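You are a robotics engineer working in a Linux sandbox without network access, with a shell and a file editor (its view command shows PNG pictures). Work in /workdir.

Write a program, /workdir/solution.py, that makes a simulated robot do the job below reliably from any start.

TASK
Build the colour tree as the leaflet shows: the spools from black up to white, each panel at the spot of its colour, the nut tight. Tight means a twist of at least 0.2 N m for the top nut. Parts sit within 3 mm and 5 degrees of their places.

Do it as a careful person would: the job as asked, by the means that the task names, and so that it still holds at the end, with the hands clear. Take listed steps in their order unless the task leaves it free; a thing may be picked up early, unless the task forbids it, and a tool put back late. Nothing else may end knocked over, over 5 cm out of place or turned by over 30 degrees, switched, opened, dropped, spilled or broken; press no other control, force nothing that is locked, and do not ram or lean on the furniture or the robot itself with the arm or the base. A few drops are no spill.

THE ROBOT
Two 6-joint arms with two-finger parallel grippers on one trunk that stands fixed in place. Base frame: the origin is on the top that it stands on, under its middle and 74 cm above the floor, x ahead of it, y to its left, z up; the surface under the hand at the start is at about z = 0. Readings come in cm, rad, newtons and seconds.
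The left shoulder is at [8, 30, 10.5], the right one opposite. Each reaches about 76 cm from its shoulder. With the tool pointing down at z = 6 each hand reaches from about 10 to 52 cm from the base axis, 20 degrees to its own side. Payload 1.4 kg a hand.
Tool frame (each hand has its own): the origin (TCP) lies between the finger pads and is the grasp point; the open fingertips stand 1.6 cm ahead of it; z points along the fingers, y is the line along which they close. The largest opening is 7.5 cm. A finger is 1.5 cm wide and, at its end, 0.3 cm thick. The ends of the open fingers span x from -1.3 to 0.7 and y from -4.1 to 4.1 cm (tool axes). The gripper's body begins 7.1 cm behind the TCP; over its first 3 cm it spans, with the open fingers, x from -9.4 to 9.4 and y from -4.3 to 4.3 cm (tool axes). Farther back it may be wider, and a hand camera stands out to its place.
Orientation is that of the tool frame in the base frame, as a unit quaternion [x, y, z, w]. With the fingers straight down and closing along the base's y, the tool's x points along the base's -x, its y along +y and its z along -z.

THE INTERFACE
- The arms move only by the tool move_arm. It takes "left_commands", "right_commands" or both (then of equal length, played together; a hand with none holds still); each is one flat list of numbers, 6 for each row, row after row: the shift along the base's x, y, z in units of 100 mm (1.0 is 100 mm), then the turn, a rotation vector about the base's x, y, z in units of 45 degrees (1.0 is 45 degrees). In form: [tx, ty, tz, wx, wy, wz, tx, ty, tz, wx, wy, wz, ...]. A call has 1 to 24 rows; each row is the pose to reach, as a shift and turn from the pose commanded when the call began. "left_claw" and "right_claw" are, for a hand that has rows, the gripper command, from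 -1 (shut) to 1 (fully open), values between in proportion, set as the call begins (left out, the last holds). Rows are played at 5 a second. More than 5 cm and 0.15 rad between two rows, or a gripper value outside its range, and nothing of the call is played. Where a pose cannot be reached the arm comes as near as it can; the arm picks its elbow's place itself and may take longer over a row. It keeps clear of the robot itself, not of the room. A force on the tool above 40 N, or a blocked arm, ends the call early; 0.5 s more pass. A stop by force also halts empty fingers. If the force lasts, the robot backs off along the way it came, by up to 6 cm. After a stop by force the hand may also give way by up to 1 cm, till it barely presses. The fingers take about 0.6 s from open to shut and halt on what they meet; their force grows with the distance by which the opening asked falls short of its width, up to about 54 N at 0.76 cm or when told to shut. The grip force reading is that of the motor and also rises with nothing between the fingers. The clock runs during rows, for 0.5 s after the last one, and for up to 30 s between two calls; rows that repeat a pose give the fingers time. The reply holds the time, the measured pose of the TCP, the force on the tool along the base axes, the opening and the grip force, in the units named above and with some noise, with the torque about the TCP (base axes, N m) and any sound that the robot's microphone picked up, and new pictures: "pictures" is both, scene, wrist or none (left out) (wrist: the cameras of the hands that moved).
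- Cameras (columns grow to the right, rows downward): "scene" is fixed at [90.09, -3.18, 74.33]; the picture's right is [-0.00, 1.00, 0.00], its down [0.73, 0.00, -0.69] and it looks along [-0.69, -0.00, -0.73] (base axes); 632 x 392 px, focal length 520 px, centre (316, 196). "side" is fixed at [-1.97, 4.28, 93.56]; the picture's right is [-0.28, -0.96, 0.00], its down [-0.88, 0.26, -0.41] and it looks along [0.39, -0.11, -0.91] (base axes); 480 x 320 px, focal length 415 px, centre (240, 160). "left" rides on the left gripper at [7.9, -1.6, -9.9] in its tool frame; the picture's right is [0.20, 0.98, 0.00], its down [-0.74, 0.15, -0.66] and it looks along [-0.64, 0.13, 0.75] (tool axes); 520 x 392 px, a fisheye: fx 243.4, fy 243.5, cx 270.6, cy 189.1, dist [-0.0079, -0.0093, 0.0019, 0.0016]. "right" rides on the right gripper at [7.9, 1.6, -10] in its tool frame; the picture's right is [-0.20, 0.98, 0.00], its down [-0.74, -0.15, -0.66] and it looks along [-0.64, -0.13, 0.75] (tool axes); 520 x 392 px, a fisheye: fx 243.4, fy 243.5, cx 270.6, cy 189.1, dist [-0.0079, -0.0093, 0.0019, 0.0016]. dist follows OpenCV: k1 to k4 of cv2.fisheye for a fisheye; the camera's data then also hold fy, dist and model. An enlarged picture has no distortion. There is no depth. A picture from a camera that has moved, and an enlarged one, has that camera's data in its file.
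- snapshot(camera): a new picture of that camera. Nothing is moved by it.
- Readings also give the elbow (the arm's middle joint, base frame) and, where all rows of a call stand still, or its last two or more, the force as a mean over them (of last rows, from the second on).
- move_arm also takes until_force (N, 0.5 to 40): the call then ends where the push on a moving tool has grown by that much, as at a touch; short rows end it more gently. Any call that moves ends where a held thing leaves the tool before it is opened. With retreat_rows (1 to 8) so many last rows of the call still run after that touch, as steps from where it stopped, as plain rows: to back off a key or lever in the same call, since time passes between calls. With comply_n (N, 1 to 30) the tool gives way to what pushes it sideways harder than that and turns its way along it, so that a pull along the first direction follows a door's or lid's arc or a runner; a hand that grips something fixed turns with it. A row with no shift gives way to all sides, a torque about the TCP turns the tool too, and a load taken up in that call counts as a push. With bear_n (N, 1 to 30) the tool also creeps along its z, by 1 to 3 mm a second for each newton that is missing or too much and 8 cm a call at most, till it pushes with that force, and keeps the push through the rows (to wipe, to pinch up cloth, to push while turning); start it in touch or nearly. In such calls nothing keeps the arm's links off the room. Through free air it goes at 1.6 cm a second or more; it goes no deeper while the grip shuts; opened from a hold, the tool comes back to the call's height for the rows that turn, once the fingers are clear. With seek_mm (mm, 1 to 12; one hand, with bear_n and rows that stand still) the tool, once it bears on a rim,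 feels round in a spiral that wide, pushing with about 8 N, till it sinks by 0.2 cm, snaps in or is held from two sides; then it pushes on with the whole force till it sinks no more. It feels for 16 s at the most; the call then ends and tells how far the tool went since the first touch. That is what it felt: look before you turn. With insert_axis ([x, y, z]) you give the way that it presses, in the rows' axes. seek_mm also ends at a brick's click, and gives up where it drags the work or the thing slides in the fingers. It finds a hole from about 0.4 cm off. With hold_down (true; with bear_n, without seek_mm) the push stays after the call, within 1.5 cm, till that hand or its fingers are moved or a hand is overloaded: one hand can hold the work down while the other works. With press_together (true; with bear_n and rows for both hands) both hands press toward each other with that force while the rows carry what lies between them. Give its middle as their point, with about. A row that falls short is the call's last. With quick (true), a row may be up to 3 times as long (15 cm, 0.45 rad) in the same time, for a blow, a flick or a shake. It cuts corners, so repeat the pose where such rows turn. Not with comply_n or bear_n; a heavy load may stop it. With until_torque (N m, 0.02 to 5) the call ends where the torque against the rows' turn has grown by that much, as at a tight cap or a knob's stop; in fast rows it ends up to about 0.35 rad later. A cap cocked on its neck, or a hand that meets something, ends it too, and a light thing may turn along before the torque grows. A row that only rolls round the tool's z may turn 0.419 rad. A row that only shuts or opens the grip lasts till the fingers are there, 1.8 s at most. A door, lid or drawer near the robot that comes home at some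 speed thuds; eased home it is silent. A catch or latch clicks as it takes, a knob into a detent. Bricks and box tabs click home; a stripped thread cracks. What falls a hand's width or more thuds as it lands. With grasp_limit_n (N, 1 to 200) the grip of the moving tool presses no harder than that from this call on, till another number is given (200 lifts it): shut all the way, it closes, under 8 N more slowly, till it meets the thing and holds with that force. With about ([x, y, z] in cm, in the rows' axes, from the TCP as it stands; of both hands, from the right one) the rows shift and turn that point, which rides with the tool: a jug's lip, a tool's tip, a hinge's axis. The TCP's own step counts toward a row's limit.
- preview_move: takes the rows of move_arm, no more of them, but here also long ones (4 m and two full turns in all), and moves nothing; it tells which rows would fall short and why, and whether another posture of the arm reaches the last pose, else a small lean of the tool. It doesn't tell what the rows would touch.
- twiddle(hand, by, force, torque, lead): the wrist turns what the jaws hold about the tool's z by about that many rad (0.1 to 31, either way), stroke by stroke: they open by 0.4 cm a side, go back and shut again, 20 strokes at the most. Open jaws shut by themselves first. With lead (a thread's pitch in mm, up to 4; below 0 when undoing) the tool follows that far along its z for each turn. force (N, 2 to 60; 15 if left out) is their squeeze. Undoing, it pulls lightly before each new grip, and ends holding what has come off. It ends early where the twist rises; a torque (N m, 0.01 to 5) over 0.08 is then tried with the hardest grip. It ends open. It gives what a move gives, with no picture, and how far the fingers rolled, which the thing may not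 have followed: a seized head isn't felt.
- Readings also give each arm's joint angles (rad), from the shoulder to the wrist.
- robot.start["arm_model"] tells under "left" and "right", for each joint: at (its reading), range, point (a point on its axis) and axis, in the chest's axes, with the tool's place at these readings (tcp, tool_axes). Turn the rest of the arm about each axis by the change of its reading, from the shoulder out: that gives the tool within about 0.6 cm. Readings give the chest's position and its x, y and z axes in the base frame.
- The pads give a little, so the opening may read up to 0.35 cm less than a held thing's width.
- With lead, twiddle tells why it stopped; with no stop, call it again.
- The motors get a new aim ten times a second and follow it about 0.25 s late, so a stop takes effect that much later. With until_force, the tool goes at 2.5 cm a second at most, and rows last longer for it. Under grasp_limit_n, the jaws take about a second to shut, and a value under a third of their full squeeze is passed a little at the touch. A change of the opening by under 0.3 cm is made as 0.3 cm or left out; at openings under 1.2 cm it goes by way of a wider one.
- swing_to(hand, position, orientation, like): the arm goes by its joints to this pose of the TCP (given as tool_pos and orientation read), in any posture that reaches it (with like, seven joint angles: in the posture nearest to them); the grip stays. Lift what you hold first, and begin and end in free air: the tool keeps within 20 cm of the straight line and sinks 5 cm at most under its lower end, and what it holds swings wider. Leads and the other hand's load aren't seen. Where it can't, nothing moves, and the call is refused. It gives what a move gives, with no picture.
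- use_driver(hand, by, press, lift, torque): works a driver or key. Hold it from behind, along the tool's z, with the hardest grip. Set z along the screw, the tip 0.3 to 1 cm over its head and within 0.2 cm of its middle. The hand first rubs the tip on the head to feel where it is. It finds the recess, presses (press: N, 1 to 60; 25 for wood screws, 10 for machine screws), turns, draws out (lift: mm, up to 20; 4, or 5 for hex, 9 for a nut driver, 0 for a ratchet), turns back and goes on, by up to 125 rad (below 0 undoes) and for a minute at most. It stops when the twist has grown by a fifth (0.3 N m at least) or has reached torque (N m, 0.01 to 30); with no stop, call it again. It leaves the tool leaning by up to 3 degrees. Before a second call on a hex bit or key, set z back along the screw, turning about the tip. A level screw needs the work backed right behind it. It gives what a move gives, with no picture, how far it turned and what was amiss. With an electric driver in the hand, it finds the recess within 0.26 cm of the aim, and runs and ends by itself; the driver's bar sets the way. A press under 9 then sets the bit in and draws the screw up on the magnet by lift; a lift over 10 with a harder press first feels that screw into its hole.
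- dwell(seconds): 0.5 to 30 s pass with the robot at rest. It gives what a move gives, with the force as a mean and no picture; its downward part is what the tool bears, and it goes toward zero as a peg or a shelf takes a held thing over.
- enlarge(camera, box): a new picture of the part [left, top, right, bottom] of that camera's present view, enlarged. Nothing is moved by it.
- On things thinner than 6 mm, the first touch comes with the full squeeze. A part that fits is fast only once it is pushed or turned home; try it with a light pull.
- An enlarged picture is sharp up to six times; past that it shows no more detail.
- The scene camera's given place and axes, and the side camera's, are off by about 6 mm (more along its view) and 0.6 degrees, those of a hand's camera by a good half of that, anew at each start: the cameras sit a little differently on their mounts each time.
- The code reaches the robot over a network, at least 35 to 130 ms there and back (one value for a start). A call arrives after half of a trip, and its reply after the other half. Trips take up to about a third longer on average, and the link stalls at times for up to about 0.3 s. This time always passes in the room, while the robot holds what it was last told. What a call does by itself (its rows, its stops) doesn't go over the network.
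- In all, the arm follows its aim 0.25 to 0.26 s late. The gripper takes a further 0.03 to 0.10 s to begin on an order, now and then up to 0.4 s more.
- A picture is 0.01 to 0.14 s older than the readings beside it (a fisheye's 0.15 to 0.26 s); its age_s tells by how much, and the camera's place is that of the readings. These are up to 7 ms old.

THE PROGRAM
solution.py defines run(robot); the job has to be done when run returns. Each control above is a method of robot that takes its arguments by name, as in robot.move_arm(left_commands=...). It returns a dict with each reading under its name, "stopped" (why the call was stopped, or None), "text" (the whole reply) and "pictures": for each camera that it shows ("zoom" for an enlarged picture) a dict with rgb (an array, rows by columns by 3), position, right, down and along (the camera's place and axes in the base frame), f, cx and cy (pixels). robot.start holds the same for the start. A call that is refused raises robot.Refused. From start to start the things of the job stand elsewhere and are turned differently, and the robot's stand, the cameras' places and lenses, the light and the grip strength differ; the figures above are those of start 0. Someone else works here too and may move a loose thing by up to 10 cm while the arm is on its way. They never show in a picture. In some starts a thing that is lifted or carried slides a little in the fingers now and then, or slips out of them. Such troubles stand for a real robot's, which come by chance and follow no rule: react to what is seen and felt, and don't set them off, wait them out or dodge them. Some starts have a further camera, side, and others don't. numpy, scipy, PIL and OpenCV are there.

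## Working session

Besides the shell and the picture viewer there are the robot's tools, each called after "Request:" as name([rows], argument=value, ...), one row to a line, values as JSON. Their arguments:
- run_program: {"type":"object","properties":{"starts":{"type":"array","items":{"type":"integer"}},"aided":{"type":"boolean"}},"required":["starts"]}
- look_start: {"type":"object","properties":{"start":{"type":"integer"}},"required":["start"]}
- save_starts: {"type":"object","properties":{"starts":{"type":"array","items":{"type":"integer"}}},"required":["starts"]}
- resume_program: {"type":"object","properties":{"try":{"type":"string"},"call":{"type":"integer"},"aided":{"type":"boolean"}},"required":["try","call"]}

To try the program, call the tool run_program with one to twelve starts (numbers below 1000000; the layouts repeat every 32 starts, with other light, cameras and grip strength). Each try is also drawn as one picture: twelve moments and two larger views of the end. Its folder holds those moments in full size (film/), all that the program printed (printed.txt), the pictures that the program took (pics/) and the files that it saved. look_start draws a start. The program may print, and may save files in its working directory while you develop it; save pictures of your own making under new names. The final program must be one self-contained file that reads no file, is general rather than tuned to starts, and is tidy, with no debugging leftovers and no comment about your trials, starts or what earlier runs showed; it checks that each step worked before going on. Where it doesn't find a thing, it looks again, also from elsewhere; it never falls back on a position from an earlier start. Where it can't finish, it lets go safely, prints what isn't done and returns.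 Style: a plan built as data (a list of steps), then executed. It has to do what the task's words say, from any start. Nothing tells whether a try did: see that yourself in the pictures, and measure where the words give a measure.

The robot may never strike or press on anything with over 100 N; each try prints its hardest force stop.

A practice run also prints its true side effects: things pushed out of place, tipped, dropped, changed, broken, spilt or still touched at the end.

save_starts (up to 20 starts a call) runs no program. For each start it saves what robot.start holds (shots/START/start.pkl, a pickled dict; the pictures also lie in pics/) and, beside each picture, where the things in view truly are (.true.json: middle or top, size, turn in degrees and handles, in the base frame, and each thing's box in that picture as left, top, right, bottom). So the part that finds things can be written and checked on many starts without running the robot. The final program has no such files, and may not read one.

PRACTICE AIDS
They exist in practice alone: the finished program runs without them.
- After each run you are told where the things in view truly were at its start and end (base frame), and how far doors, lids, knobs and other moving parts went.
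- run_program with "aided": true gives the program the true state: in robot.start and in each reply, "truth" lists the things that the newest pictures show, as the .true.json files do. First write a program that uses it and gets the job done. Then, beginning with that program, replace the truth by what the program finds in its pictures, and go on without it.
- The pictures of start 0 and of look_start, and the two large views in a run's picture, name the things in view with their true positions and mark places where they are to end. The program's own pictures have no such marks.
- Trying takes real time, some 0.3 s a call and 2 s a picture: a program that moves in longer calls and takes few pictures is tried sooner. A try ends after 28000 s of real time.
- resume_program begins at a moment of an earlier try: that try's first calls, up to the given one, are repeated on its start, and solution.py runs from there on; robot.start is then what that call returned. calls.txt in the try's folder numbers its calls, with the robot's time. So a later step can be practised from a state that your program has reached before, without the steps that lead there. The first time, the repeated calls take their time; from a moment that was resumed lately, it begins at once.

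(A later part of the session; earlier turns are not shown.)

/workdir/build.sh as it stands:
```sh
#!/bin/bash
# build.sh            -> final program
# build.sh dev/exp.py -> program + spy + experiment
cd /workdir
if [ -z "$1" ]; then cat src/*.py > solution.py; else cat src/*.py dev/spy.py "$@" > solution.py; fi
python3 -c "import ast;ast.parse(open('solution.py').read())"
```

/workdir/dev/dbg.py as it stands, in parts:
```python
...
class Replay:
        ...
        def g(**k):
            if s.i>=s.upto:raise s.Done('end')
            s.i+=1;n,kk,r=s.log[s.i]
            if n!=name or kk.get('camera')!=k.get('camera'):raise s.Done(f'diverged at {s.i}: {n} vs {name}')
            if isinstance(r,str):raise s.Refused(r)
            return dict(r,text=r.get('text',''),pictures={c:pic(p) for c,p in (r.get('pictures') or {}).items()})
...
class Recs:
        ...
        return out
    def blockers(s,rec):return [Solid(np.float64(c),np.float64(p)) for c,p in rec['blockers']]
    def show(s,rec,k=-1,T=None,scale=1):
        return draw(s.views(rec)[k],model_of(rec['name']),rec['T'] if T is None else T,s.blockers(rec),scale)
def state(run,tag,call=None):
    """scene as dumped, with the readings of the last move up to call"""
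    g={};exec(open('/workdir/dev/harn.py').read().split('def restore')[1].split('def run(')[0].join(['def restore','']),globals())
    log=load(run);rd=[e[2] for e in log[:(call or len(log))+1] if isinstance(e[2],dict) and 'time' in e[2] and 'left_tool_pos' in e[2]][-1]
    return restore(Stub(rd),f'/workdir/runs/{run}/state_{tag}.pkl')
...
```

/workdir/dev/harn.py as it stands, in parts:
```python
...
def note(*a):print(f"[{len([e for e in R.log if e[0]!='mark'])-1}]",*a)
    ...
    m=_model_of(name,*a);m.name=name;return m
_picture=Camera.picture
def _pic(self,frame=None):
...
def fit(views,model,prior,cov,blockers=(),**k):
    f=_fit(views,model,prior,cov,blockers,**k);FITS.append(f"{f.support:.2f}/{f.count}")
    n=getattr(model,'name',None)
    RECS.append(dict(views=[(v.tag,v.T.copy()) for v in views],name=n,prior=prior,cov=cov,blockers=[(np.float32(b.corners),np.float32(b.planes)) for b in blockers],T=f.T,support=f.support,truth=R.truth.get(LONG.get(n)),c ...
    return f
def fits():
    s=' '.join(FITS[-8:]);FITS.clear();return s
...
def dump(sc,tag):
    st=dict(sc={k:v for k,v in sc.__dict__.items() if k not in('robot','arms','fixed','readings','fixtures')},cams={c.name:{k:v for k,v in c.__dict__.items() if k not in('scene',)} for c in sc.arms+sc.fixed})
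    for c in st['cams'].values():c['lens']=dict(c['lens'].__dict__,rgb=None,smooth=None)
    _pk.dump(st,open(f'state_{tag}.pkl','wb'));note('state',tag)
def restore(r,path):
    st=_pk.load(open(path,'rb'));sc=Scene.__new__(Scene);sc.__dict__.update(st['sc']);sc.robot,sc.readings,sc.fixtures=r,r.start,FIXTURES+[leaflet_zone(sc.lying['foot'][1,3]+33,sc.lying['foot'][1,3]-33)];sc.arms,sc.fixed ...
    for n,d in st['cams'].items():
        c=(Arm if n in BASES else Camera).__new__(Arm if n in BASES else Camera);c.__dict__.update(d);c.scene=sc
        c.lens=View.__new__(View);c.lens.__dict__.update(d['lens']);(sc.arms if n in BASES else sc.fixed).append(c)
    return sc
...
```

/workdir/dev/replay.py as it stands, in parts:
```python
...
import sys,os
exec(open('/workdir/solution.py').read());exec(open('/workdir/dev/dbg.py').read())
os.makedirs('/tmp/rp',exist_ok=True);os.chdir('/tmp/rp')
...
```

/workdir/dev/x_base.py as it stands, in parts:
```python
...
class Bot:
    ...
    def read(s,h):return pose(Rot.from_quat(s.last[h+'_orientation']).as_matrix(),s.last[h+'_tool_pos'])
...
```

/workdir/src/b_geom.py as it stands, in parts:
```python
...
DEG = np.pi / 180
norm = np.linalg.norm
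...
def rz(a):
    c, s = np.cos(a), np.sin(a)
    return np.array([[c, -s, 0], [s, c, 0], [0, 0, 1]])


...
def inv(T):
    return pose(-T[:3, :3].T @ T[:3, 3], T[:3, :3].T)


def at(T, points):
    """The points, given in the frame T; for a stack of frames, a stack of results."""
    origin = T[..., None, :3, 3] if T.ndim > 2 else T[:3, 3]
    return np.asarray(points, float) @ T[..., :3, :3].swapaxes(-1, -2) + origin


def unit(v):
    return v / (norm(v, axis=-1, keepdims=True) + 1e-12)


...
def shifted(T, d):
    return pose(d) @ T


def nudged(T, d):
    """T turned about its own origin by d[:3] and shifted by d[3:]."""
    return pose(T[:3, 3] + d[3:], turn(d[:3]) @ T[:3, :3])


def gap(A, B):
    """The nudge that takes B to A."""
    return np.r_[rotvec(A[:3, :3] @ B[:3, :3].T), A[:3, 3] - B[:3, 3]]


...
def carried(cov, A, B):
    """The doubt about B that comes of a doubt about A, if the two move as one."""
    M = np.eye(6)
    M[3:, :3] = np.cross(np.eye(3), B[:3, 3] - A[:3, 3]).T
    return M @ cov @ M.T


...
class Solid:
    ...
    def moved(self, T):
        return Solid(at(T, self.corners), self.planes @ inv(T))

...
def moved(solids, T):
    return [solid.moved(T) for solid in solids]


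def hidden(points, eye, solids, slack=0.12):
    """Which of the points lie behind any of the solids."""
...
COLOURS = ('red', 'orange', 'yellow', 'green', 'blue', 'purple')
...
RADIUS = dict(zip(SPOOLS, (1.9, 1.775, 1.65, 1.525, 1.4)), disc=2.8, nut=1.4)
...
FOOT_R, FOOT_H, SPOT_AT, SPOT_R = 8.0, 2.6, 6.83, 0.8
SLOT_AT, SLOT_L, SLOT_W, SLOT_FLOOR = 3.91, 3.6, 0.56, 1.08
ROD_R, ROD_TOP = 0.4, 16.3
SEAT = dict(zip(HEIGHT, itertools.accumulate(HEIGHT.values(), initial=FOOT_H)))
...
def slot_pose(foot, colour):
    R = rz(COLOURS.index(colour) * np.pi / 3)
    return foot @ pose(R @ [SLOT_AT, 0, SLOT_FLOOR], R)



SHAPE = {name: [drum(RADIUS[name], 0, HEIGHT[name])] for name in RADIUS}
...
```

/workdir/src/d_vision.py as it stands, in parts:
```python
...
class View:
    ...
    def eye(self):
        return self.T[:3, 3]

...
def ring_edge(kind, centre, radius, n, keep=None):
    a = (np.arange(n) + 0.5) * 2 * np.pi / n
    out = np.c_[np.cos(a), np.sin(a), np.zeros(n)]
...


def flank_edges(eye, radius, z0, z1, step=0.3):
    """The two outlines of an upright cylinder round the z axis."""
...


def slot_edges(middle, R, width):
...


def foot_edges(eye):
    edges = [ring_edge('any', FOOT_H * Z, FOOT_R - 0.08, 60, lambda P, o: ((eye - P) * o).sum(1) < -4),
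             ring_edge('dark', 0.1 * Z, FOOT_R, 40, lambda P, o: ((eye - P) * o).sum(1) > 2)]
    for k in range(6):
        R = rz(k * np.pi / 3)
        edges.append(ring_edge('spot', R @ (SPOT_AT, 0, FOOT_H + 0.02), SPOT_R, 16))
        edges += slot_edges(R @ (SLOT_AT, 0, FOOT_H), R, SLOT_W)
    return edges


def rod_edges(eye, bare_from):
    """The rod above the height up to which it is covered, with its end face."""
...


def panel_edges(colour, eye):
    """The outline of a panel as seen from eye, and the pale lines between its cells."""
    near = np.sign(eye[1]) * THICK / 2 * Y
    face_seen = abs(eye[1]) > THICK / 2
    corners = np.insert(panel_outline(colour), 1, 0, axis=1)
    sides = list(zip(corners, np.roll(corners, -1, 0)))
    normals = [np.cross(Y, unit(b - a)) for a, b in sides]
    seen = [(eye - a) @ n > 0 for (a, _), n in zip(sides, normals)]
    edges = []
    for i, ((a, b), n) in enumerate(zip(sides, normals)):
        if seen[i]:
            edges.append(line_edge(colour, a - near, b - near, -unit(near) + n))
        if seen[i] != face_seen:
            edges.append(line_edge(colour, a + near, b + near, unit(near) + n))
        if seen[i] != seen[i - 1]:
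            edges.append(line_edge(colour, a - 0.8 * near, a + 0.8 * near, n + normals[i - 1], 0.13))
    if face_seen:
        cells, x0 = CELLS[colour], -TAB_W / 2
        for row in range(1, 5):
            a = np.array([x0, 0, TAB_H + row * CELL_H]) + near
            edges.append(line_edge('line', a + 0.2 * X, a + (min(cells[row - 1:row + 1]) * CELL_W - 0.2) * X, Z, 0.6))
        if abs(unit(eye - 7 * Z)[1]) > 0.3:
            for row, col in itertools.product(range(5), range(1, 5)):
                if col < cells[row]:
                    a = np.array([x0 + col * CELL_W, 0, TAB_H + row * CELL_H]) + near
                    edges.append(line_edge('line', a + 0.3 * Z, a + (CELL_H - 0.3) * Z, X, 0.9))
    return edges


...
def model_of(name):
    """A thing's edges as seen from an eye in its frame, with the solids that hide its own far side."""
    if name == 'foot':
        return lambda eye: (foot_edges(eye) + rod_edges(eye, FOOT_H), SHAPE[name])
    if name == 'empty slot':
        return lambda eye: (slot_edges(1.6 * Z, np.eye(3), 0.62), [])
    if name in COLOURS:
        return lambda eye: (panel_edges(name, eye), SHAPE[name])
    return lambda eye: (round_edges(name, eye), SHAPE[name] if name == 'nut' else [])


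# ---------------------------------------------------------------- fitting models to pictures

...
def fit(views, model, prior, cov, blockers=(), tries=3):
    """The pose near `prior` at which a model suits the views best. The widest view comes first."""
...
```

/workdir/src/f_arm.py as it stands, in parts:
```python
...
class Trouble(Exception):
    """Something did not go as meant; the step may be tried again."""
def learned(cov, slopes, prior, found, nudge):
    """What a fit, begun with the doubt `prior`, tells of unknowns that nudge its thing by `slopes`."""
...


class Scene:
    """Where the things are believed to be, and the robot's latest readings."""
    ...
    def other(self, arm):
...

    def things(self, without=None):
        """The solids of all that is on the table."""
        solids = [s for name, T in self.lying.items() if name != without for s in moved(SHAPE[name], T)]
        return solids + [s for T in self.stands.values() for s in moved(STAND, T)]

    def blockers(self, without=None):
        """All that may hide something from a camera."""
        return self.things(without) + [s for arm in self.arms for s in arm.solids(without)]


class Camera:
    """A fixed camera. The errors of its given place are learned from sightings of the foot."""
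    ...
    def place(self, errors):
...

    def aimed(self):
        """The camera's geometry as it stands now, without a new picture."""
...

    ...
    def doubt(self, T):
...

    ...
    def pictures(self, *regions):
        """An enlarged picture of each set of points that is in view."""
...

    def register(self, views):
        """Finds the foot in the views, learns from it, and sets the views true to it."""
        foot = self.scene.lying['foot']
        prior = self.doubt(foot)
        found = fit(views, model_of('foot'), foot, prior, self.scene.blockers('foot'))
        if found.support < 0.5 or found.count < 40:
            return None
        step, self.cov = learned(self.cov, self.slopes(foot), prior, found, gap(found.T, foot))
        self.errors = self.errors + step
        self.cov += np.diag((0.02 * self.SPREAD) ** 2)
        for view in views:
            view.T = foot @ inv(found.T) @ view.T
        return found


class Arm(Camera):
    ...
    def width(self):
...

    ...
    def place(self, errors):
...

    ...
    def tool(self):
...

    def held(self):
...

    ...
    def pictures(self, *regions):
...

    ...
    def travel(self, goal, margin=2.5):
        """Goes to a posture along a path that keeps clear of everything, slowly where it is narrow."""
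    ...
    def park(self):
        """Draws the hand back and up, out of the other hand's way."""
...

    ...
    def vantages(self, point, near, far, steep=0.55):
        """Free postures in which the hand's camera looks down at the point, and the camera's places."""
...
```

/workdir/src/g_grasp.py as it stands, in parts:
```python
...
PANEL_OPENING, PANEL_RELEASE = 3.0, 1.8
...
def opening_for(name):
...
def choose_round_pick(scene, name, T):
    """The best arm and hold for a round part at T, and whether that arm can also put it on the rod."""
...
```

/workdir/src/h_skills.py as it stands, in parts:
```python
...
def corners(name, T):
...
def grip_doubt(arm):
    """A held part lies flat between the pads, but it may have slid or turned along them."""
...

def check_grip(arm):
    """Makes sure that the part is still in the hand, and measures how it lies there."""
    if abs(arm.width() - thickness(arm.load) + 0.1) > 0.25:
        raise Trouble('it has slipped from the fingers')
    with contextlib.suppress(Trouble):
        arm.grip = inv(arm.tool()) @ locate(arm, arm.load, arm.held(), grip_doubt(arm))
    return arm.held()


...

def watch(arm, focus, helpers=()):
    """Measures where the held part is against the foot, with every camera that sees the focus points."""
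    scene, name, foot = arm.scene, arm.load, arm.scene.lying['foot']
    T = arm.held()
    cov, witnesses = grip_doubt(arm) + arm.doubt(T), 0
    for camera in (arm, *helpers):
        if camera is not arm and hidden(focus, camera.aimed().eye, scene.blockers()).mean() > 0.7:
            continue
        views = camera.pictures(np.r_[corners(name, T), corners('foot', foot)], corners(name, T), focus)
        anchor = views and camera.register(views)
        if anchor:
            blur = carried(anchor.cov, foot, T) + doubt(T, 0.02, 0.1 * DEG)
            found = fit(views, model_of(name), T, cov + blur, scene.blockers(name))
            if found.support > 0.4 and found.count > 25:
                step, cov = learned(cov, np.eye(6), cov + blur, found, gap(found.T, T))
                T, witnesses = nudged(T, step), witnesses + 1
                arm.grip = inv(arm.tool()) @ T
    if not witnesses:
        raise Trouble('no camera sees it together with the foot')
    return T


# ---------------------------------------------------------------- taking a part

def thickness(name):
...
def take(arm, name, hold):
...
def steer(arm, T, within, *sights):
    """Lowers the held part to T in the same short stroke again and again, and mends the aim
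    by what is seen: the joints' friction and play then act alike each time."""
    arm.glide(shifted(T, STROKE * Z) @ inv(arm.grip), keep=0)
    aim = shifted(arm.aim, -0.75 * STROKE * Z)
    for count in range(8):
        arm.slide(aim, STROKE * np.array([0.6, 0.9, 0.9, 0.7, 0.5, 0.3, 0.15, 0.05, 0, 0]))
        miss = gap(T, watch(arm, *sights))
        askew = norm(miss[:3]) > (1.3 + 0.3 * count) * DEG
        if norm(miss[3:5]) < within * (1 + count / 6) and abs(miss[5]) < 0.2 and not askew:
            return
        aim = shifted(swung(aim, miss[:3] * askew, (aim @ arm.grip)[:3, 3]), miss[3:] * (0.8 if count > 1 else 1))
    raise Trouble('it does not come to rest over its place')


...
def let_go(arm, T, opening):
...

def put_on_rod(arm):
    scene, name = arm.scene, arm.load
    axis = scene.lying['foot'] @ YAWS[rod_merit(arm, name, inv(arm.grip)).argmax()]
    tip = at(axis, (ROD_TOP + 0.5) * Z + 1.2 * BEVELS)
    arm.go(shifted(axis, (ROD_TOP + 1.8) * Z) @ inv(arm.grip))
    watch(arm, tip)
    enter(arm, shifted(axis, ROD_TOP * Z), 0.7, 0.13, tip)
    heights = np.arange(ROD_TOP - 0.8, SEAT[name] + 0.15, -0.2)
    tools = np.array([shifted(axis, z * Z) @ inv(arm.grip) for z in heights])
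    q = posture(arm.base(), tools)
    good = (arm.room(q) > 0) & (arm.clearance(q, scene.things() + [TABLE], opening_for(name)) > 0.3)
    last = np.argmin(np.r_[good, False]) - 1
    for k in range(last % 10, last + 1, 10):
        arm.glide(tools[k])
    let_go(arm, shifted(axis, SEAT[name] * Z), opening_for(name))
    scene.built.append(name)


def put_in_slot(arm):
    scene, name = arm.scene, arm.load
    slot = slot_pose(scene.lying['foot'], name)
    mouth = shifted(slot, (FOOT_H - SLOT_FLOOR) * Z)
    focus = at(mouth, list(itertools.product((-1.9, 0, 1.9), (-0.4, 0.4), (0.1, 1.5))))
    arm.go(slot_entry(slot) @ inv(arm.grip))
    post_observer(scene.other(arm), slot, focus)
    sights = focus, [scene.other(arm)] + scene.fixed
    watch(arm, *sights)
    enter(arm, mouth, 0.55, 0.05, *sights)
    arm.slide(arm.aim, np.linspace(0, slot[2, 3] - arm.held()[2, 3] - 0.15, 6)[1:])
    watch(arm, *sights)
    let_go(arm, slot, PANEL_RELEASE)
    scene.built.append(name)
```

View /tmp/a.png

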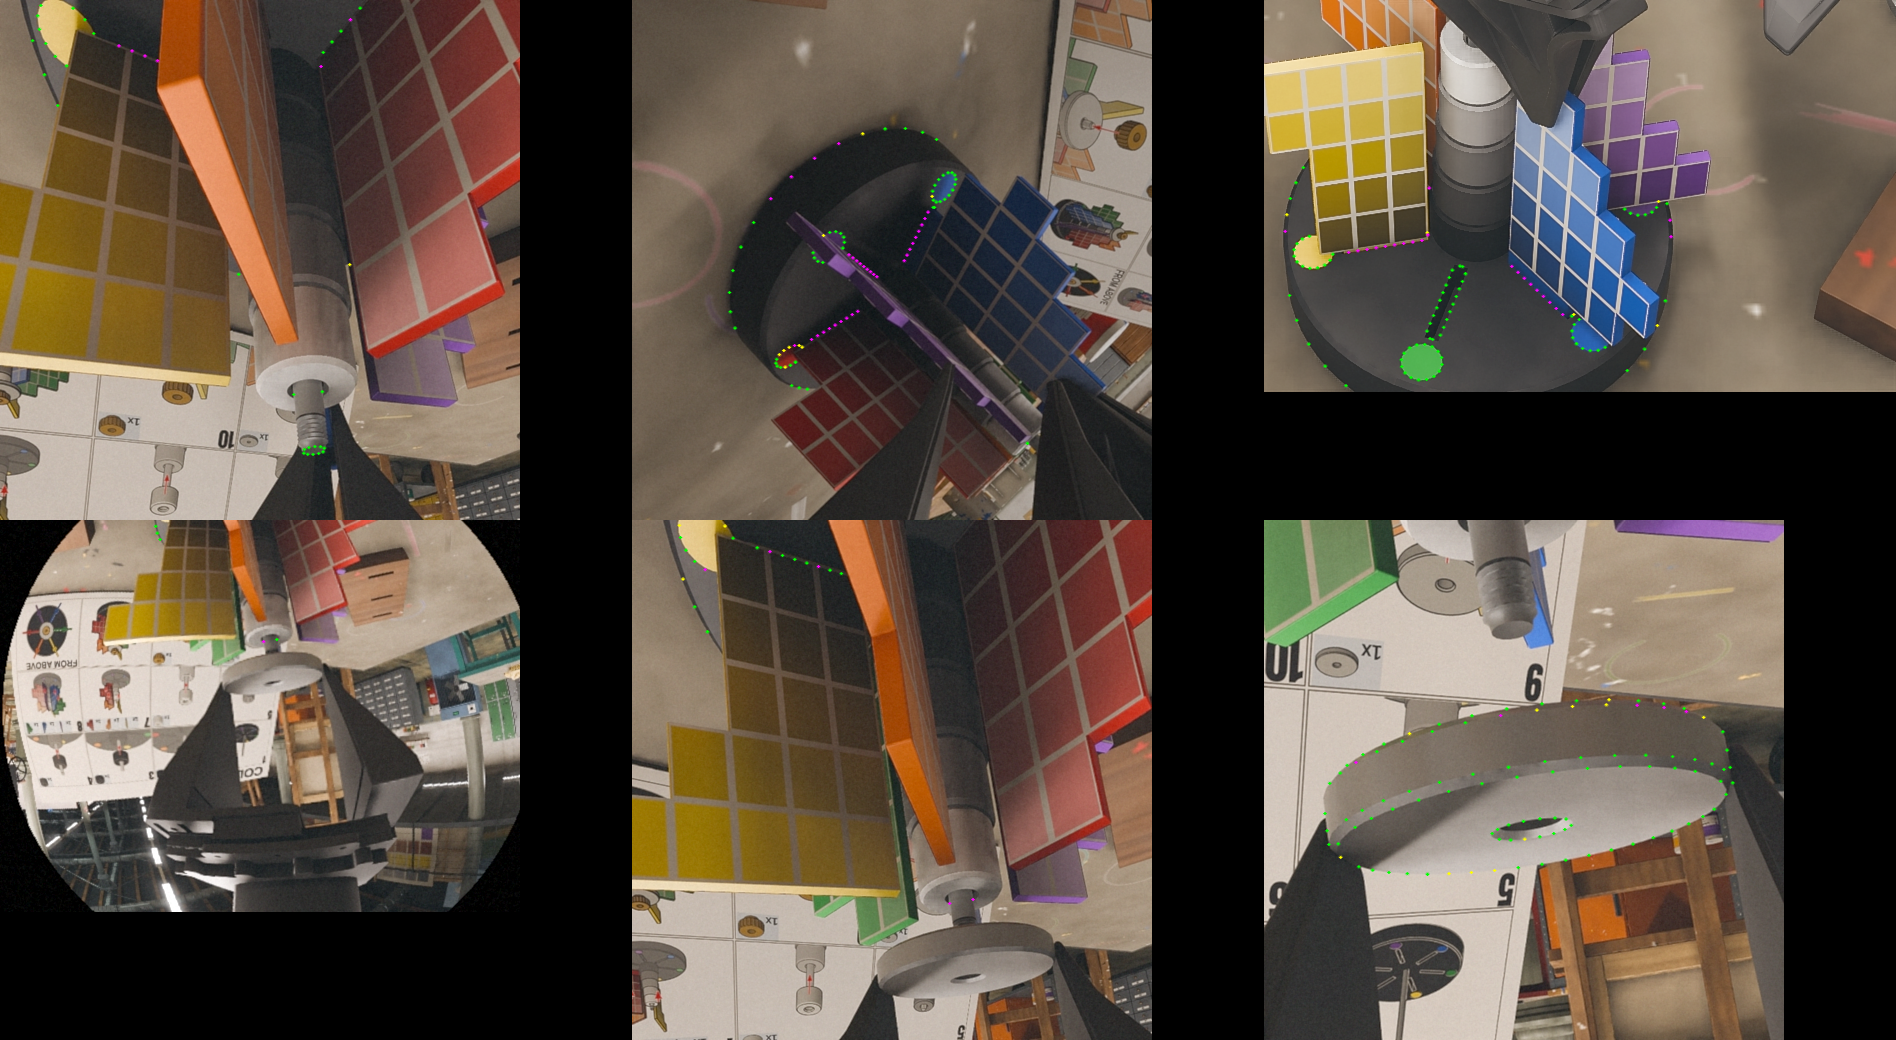

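```bash
cd /workdir; export OMP_NUM_THREADS=1 OPENBLAS_NUM_THREADS=1; python3 - <<'E'
p='src/d_vision.py';s=open(p).read()
a=s.index('def foot_edges');b=s.index('def panel_edges')
s=s[:a]+'''def foot_edges(eye, filled):
    """The foot with its spots, its open slots and its rod."""
    edges = [ring_edge('any', FOOT_H * Z, FOOT_R - 0.08, 60, lambda P, o: ((eye - P) * o).sum(1) < -4),
             ring_edge('dark', 0.1 * Z, FOOT_R, 40, lambda P, o: ((eye - P) * o).sum(1) > 2),
             ring_edge('any', ROD_TOP * Z, 0.3, 12),
             *flank_edges(eye, ROD_R, FOOT_H + 0.3, ROD_TOP - 1.4, 0.4),
             *flank_edges(eye, ROD_R - 0.03, ROD_TOP - 1.3, ROD_TOP - 0.3, 0.2)]
    for k, colour in enumerate(COLOURS):
        R = rz(k * np.pi / 3)
        edges.append(ring_edge('spot', R @ (SPOT_AT, 0, FOOT_H + 0.02), SPOT_R, 16))
        edges += [] if colour in filled else slot_edges(R @ (SLOT_AT, 0, FOOT_H), R, SLOT_W)
    return edges


'''+s[b:]
s=s.replace('''    if name == 'foot':
        return lambda eye: (foot_edges(eye) + rod_edges(eye, FOOT_H), SHAPE[name])
''','')
s=s.replace('''# ---------------------------------------------------------------- fitting models''','''def tree_model(parts):
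    """The foot with the parts that are on it, given by their poses in the foot's frame."""
    solids = SHAPE['foot'] + [solid for name, T in parts.items() for solid in moved(SHAPE[name], T)]
    shown = [name for name in COLOURS if name in parts] + [name for name in RADIUS if name in parts][-1:]

    def model(eye):
        edges = foot_edges(eye, parts)
        for name in shown:
            T = parts[name]
            edges += [(kind, at(T, P), D @ T[:3, :3].T, O @ T[:3, :3].T)
                      for kind, P, D, O in model_of(name)(at(inv(T), eye))[0]]
        return edges, solids
    return model


# ---------------------------------------------------------------- fitting models''')
open(p,'w').write(s)
p='src/f_arm.py';s=open(p).read()
s=s.replace('''        """The solids of all that is on the table."""
        solids = [s for name, T in self.lying.items() if name != without for s in moved(SHAPE[name], T)]
''','''        """The solids of all that is on the table; without the foot is also without what is on it."""
        left_out = [without] + (self.built if without == 'foot' else [])
        solids = [s for name, T in self.lying.items() if name not in left_out for s in moved(SHAPE[name], T)]
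''')
s=s.replace('''    def blockers(self''','''    def tree(self):
        return tree_model({name: inv(self.lying['foot']) @ self.lying[name] for name in self.built})

    def blockers(self''')
s=s.replace("fit(views, model_of('foot'), foot","fit(views, self.scene.tree(), foot")
s=s.replace("found.support < 0.5 or found.count < 40","found.support < 0.45 or found.count < 60")
open(p,'w').write(s)
p='src/h_skills.py';s=open(p).read()
a=s.index('def watch');b=s.index('# ---------------------------------------------------------------- taking')
s=s[:a]+'''def measure(name, T, cov, focus, cameras):
    """Where a part near T is against the foot, by each of the cameras that sees the focus points."""
    scene, witnesses = cameras[0].scene, 0
    foot = scene.lying['foot']
    for camera in cameras:
        if camera is not cameras[0] and hidden(focus, camera.aimed().eye, scene.blockers(name)).mean() > 0.7:
            continue
        views = camera.pictures(np.r_[corners(name, T), corners('foot', foot)], corners(name, T), focus)
        anchor = views and camera.register(views)
        if anchor:
            blur = carried(anchor.cov, foot, T) + doubt(T, 0.02, 0.1 * DEG)
            found = fit(views, model_of(name), T, cov + blur, scene.blockers(name))
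            if found.support > 0.4 and found.count > 25:
                step, cov = learned(cov, np.eye(6), cov + blur, found, gap(found.T, T))
                T, witnesses = nudged(T, step), witnesses + 1
                if scene.holder(name):
                    scene.holder(name).grip = inv(scene.holder(name).tool()) @ T
    if not witnesses:
        raise Trouble('no camera sees it together with the foot')
    return T


def watch(arm, focus, helpers):
    """Measures where the held part is."""
    check_width(arm)
    return measure(arm.load, arm.held(), grip_doubt(arm) + arm.doubt(arm.held()), focus, [arm, *helpers])


'''+s[b:]
s=s.replace('''def check_grip(arm):
    """Makes sure that the part is still in the hand, and measures how it lies there."""
    if abs(arm.width() - thickness(arm.load) + 0.1) > 0.25:
        raise Trouble('it has slipped from the fingers')
''','''def check_width(arm):
    if abs(arm.width() - thickness(arm.load) + 0.1) > 0.25:
        raise Trouble('it is not between the fingers')


def check_grip(arm):
    """Makes sure that the part is still in the hand, and measures how it lies there."""
    check_width(arm)
''')
s=s.replace('''def put_on_rod''','''def confirm(arm, name, place, focus, helpers):
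    """Measures a part that has been let go, and counts it as built if it sits in its place."""
    scene = arm.scene
    play = doubt(place, [0.05, 0.05, 0.3], np.radians([2, 1, 0.6] if name in COLOURS else 0.3), axes=place[:3, :3])
    T = scene.lying[name] = measure(name, place, play, focus, [arm, *helpers])
    if norm(gap(T, place)[3:]) > 0.25 or norm(gap(T, place)[:3]) > 4.5 * DEG:
        raise Trouble('it does not sit in its place')
    scene.built.append(name)


def put_on_rod''')
s=s.replace("    watch(arm, tip)\n","    watch(arm, tip, scene.fixed)\n").replace("0.7, 0.13, tip)","0.7, 0.13, tip, scene.fixed)")
s=s.replace('''    let_go(arm, shifted(axis, SEAT[name] * Z), opening_for(name))
    scene.built.append(name)
''','''    seat = shifted(axis, SEAT[name] * Z)
    let_go(arm, seat, opening_for(name))
    confirm(arm, name, seat, corners(name, seat), scene.fixed)
''').replace('''    watch(arm, *sights)
    let_go(arm, slot, PANEL_RELEASE)
    scene.built.append(name)
''','''    let_go(arm, slot, PANEL_RELEASE)
    confirm(arm, name, slot, *sights)
''')
open(p,'w').write(s)
p='src/f_arm.py';s=open(p).read()
s=s.replace('''    def things(self''','''    def holder(self, name):
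        return next((arm for arm in self.arms if arm.load == name), None)

    def things(self''')
open(p,'w').write(s)
p='dev/harn.py';s=open(p).read()
s=s.replace("_picture=Camera.picture","""_tree=Scene.tree
def _tr(self):
    m=_tree(self);m.name='foot';m.parts={n:inv(self.lying['foot'])@self.lying[n] for n in self.built};return m
Scene.tree=_tr
_confirm=confirm
def confirm(arm,name,place,*a):
    FITS.clear()
    try:_confirm(arm,name,place,*a)
    finally:g=gap(inv(place)@arm.scene.lying[name],np.eye(4));note(' confirm',fits(),g[3:],(g[:3]/DEG).round(1))
_picture=Camera.picture""").replace("name=n,prior","name=n,parts=getattr(model,'parts',None),prior")
open(p,'w').write(s)
p='dev/dbg.py';s=open(p).read()
s=s.replace("model_of(rec['name'])","s.model(rec)").replace("    def blockers(s,rec)","    def model(s,rec):return tree_model(rec.get('parts') or {}) if rec['name']=='foot' else model_of(rec['name'])\n    def blockers(s,rec)")
open(p,'w').write(s)
E
cat > dev/e8.py <<'E'
def main(r):
    sc=restore(r,'/workdir/runs/018_start0/state_green.pkl')
    for n in COLOURS:
        slot=slot_pose(sc.lying['foot'],n);sc.built.remove(n)
        try:confirm(sc.arms[1],n,slot,corners(n,slot),[sc.arms[0]]+sc.fixed)
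        except Trouble as e:print(e);sc.built.append(n)
    n='disc';arm,h,direct=choose_round_pick(sc,n,sc.lying[n]);note(n,arm.name,direct)
    take(arm,n,h);put_on_rod(arm);dump(sc,n)
    n='nut';arm,h,direct=choose_round_pick(sc,n,sc.lying[n]);note(n,arm.name,direct)
    take(arm,n,h);dump(sc,'nut_held')
    arm.park();arm.pictures(corners(n,arm.held()));o=sc.other(arm)
    Q,E=o.vantages(arm.held()[:3,3],20,40,-1);k=np.argsort(np.abs(unit(E-arm.held()[:3,3])@arm.held()[:3,2]+.4))
    for j in k:
        if not hidden(arm.held()[None,:3,3],E[j],arm.solids(n))[0]:o.travel(Q[j]);o.pictures(corners(n,arm.held()));break
E
./build.sh dev/harn.py dev/e8.py
```

```text
(no output)
```

Request:
resume_program(try="018_start0", call=1079)

```text
start 0: the program ran to its end; ended at 1082 s after 136 calls; force stops 0; side effects: ct nut is still touched; ct nut does not stay where it was left; picture: runs/019_start0/film.png
truly, at the start (base frame, cm): colour tree foot middle [40.0, -3.3, 8.2], turned 161.0 degrees; black spool middle [8.1, -11.7, 1.2], turned -48.0 degrees; dark grey spool middle [21.2, 2.6, 1.2], turned 59.0 degrees; middle grey spool middle [30.2, -26.7, 1.2], turned -100.0 degrees; light grey spool middle [15.1, -3.5, 1.2], turned 4.0 degrees; white spool middle [16.7, 9.6, 1.2], turned -3.0 degrees; red colour panel middle [43.7, -25.5, 7.4], turned 11.0 degrees; orange colour panel middle [44.5, 19.7, 7.4], turned -33.0 degrees; yellow colour panel middle [44.9, -31.6, 7.4], turned 11.0 degrees; green colour panel middle [42.5, -19.5, 7.4], turned 11.0 degrees; blue colour panel middle [41.1, 14.5, 7.4], turned -33.0 degrees; purple colour panel middle [47.9, 25.1, 7.3], turned -33.0 degrees; top disc middle [25.2, 18.5, 0.4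], turned -100.0 degrees; top nut middle [27.9, -36.2, 0.9], turned -19.0 degrees; slotted stand middle [43.3, 20.2, 1.1], turned -33.0 degrees; slotted stand middle [42.5, -26.0, 1.1], turned 11.0 degrees
truly, at the end (base frame, cm): colour tree foot middle [40.0, -3.3, 8.2], turned 161.0 degrees; black spool middle [40.0, -3.3, 3.8], turned 10.0 degrees; dark grey spool middle [40.0, -3.3, 6.2], turned 34.0 degrees; middle grey spool middle [40.0, -3.3, 8.5], turned -122.0 degrees; light grey spool middle [40.0, -3.2, 10.9], turned 82.0 degrees; white spool middle [40.0, -3.3, 13.3], turned -62.0 degrees; red colour panel middle [34.5, -1.5, 7.8], turned 161.0 degrees; orange colour panel middle [35.6, -7.2, 7.8], turned -139.0 degrees; yellow colour panel middle [41.1, -9.0, 7.8], turned -79.0 degrees; green colour panel middle [49.2, -11.8, 1.7], turned 24.0 degrees; blue colour panel middle [44.4, 0.6, 7.8], turned 42.0 degrees; purple colour panel middle [38.9, 2.5, 7.8], turned 101.0 degrees; top disc middle [40.1, -3.3, 14.9], turned -79.0 degrees; top nut middle [25.1, -39.9, 35.7], turned -96.0 degrees; slotted stand middle [42.7, -26.0, 1.1], turned 11.0 degrees
[11]  confirm 0.44/953 0.54/1100 0.59/612 0.72/1250 0.71/291 [ 0.02  0.03 -0.  ] [ 0.  -0.1  0.2]
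[18]  confirm 0.65/1101 0.73/495 0.69/1018 0.82/345 [-0.    0.05  0.04] [ 0.3 -0.   0.1]
[28]  confirm 0.49/1249 0.76/300 0.70/1065 0.85/291 0.47/1220 0.66/396 [-0.04 -0.01  0.04] [ 0.1  0.  -0.1]
[35]  confirm 0.56/1341 0.07/160 0.66/1589 0.03/342 [0. 0. 0.] [0. 0. 0.]
no camera sees it together with the foot
[49]  confirm 0.50/962 0.64/380 0.55/1172 0.40/476 0.72/985 0.76/261 0.50/1475 0.79/456 [-0.03 -0.01  0.02] [-0.1 -0.   0.5]
[63]  confirm 0.58/1078 0.39/194 0.48/1370 0.59/428 0.75/1229 0.63/153 0.52/1251 0.56/339 [-0.02 -0.02 -0.01] [-0.  -0.4 -0.2]
[63] disc right True
[68]  loc r 0.78/228 [ 0.2 -0.1 -0. ] 
[75]  loc r 0.81/204 [-0.2  0.3  0. ] 
[83]   w 0.51/975 2 [-0.02 -0.   18.34] [0.] Fz 1
[92]   w 0.51/1061 2 [ 0.07  0.34 16.6 ] [1.3] Fz 1
[100]   w 0.52/997 2 [-0.11  0.01 16.66] [0.1] Fz 1
[108]   w 0.51/969 2 [-0.05  0.02 15.65] [0.1] Fz 1
[118]  confirm 0.51/980 0.68/396 0.54/1134 0.77/363 [0.01 0.02 0.02] [ 0.  -0.1 -0. ]
[118] state disc
[118] nut right True
[123]  loc r 0.47/160 [-0.4  0.2  0.1] 
[129]  loc r 0.46/148 [0.4 0.5 0.4] 
[129] state nut_held
```

```bash
cd /workdir; ls; wc -l src/*.py dev/*.py; ls runs
```

```text
build.sh
dev
mont.py
pics
runs
shots
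solution.py
src
start0
    16 src/a_head.py
   220 src/b_geom.py
   139 src/c_kin.py
   308 src/d_vision.py
   104 src/e_find.py
   315 src/f_arm.py
   161 src/g_grasp.py
   238 src/h_skills.py
    18 dev/album.py
    64 dev/dbg.py
    27 dev/e1.py
    22 dev/e2.py
    23 dev/e3.py
    33 dev/e4.py
    16 dev/e5.py
    54 dev/e6.py
     5 dev/e7.py
    14 dev/e8.py
    23 dev/e9.py
    28 dev/fake.py
    90 dev/harn.py
    26 dev/kin0.py
     2 dev/lib.py
    40 dev/m1.py
    24 dev/m10.py
    38 dev/m11.py
    22 dev/m12.py
    19 dev/m13.py
    28 dev/m14.py
    18 dev/m15.py
     4 dev/m16.py
    22 dev/m2.py
    11 dev/m3.py
    21 dev/m4.py
    16 dev/m5.py
    22 dev/m6.py
    31 dev/m7.py
    19 dev/m8.py
    22 dev/m9.py
     6 dev/replay.py
    28 dev/spy.py
    62 dev/x_base.py
    15 dev/x_tool.py
    34 dev/x_vis.py
  2448 total
002_start0
003_start0
004_start0
005_start0
006_start3
006_start9
007_start0
008_start0
008_start10
008_start13
008_start15
008_start2
008_start5
008_start6
008_start8
009_start0
010_start0
011_start0
012_start0
013_start0
014_start0
015_start0
016_start0
017_start0
018_start0
019_start0
```

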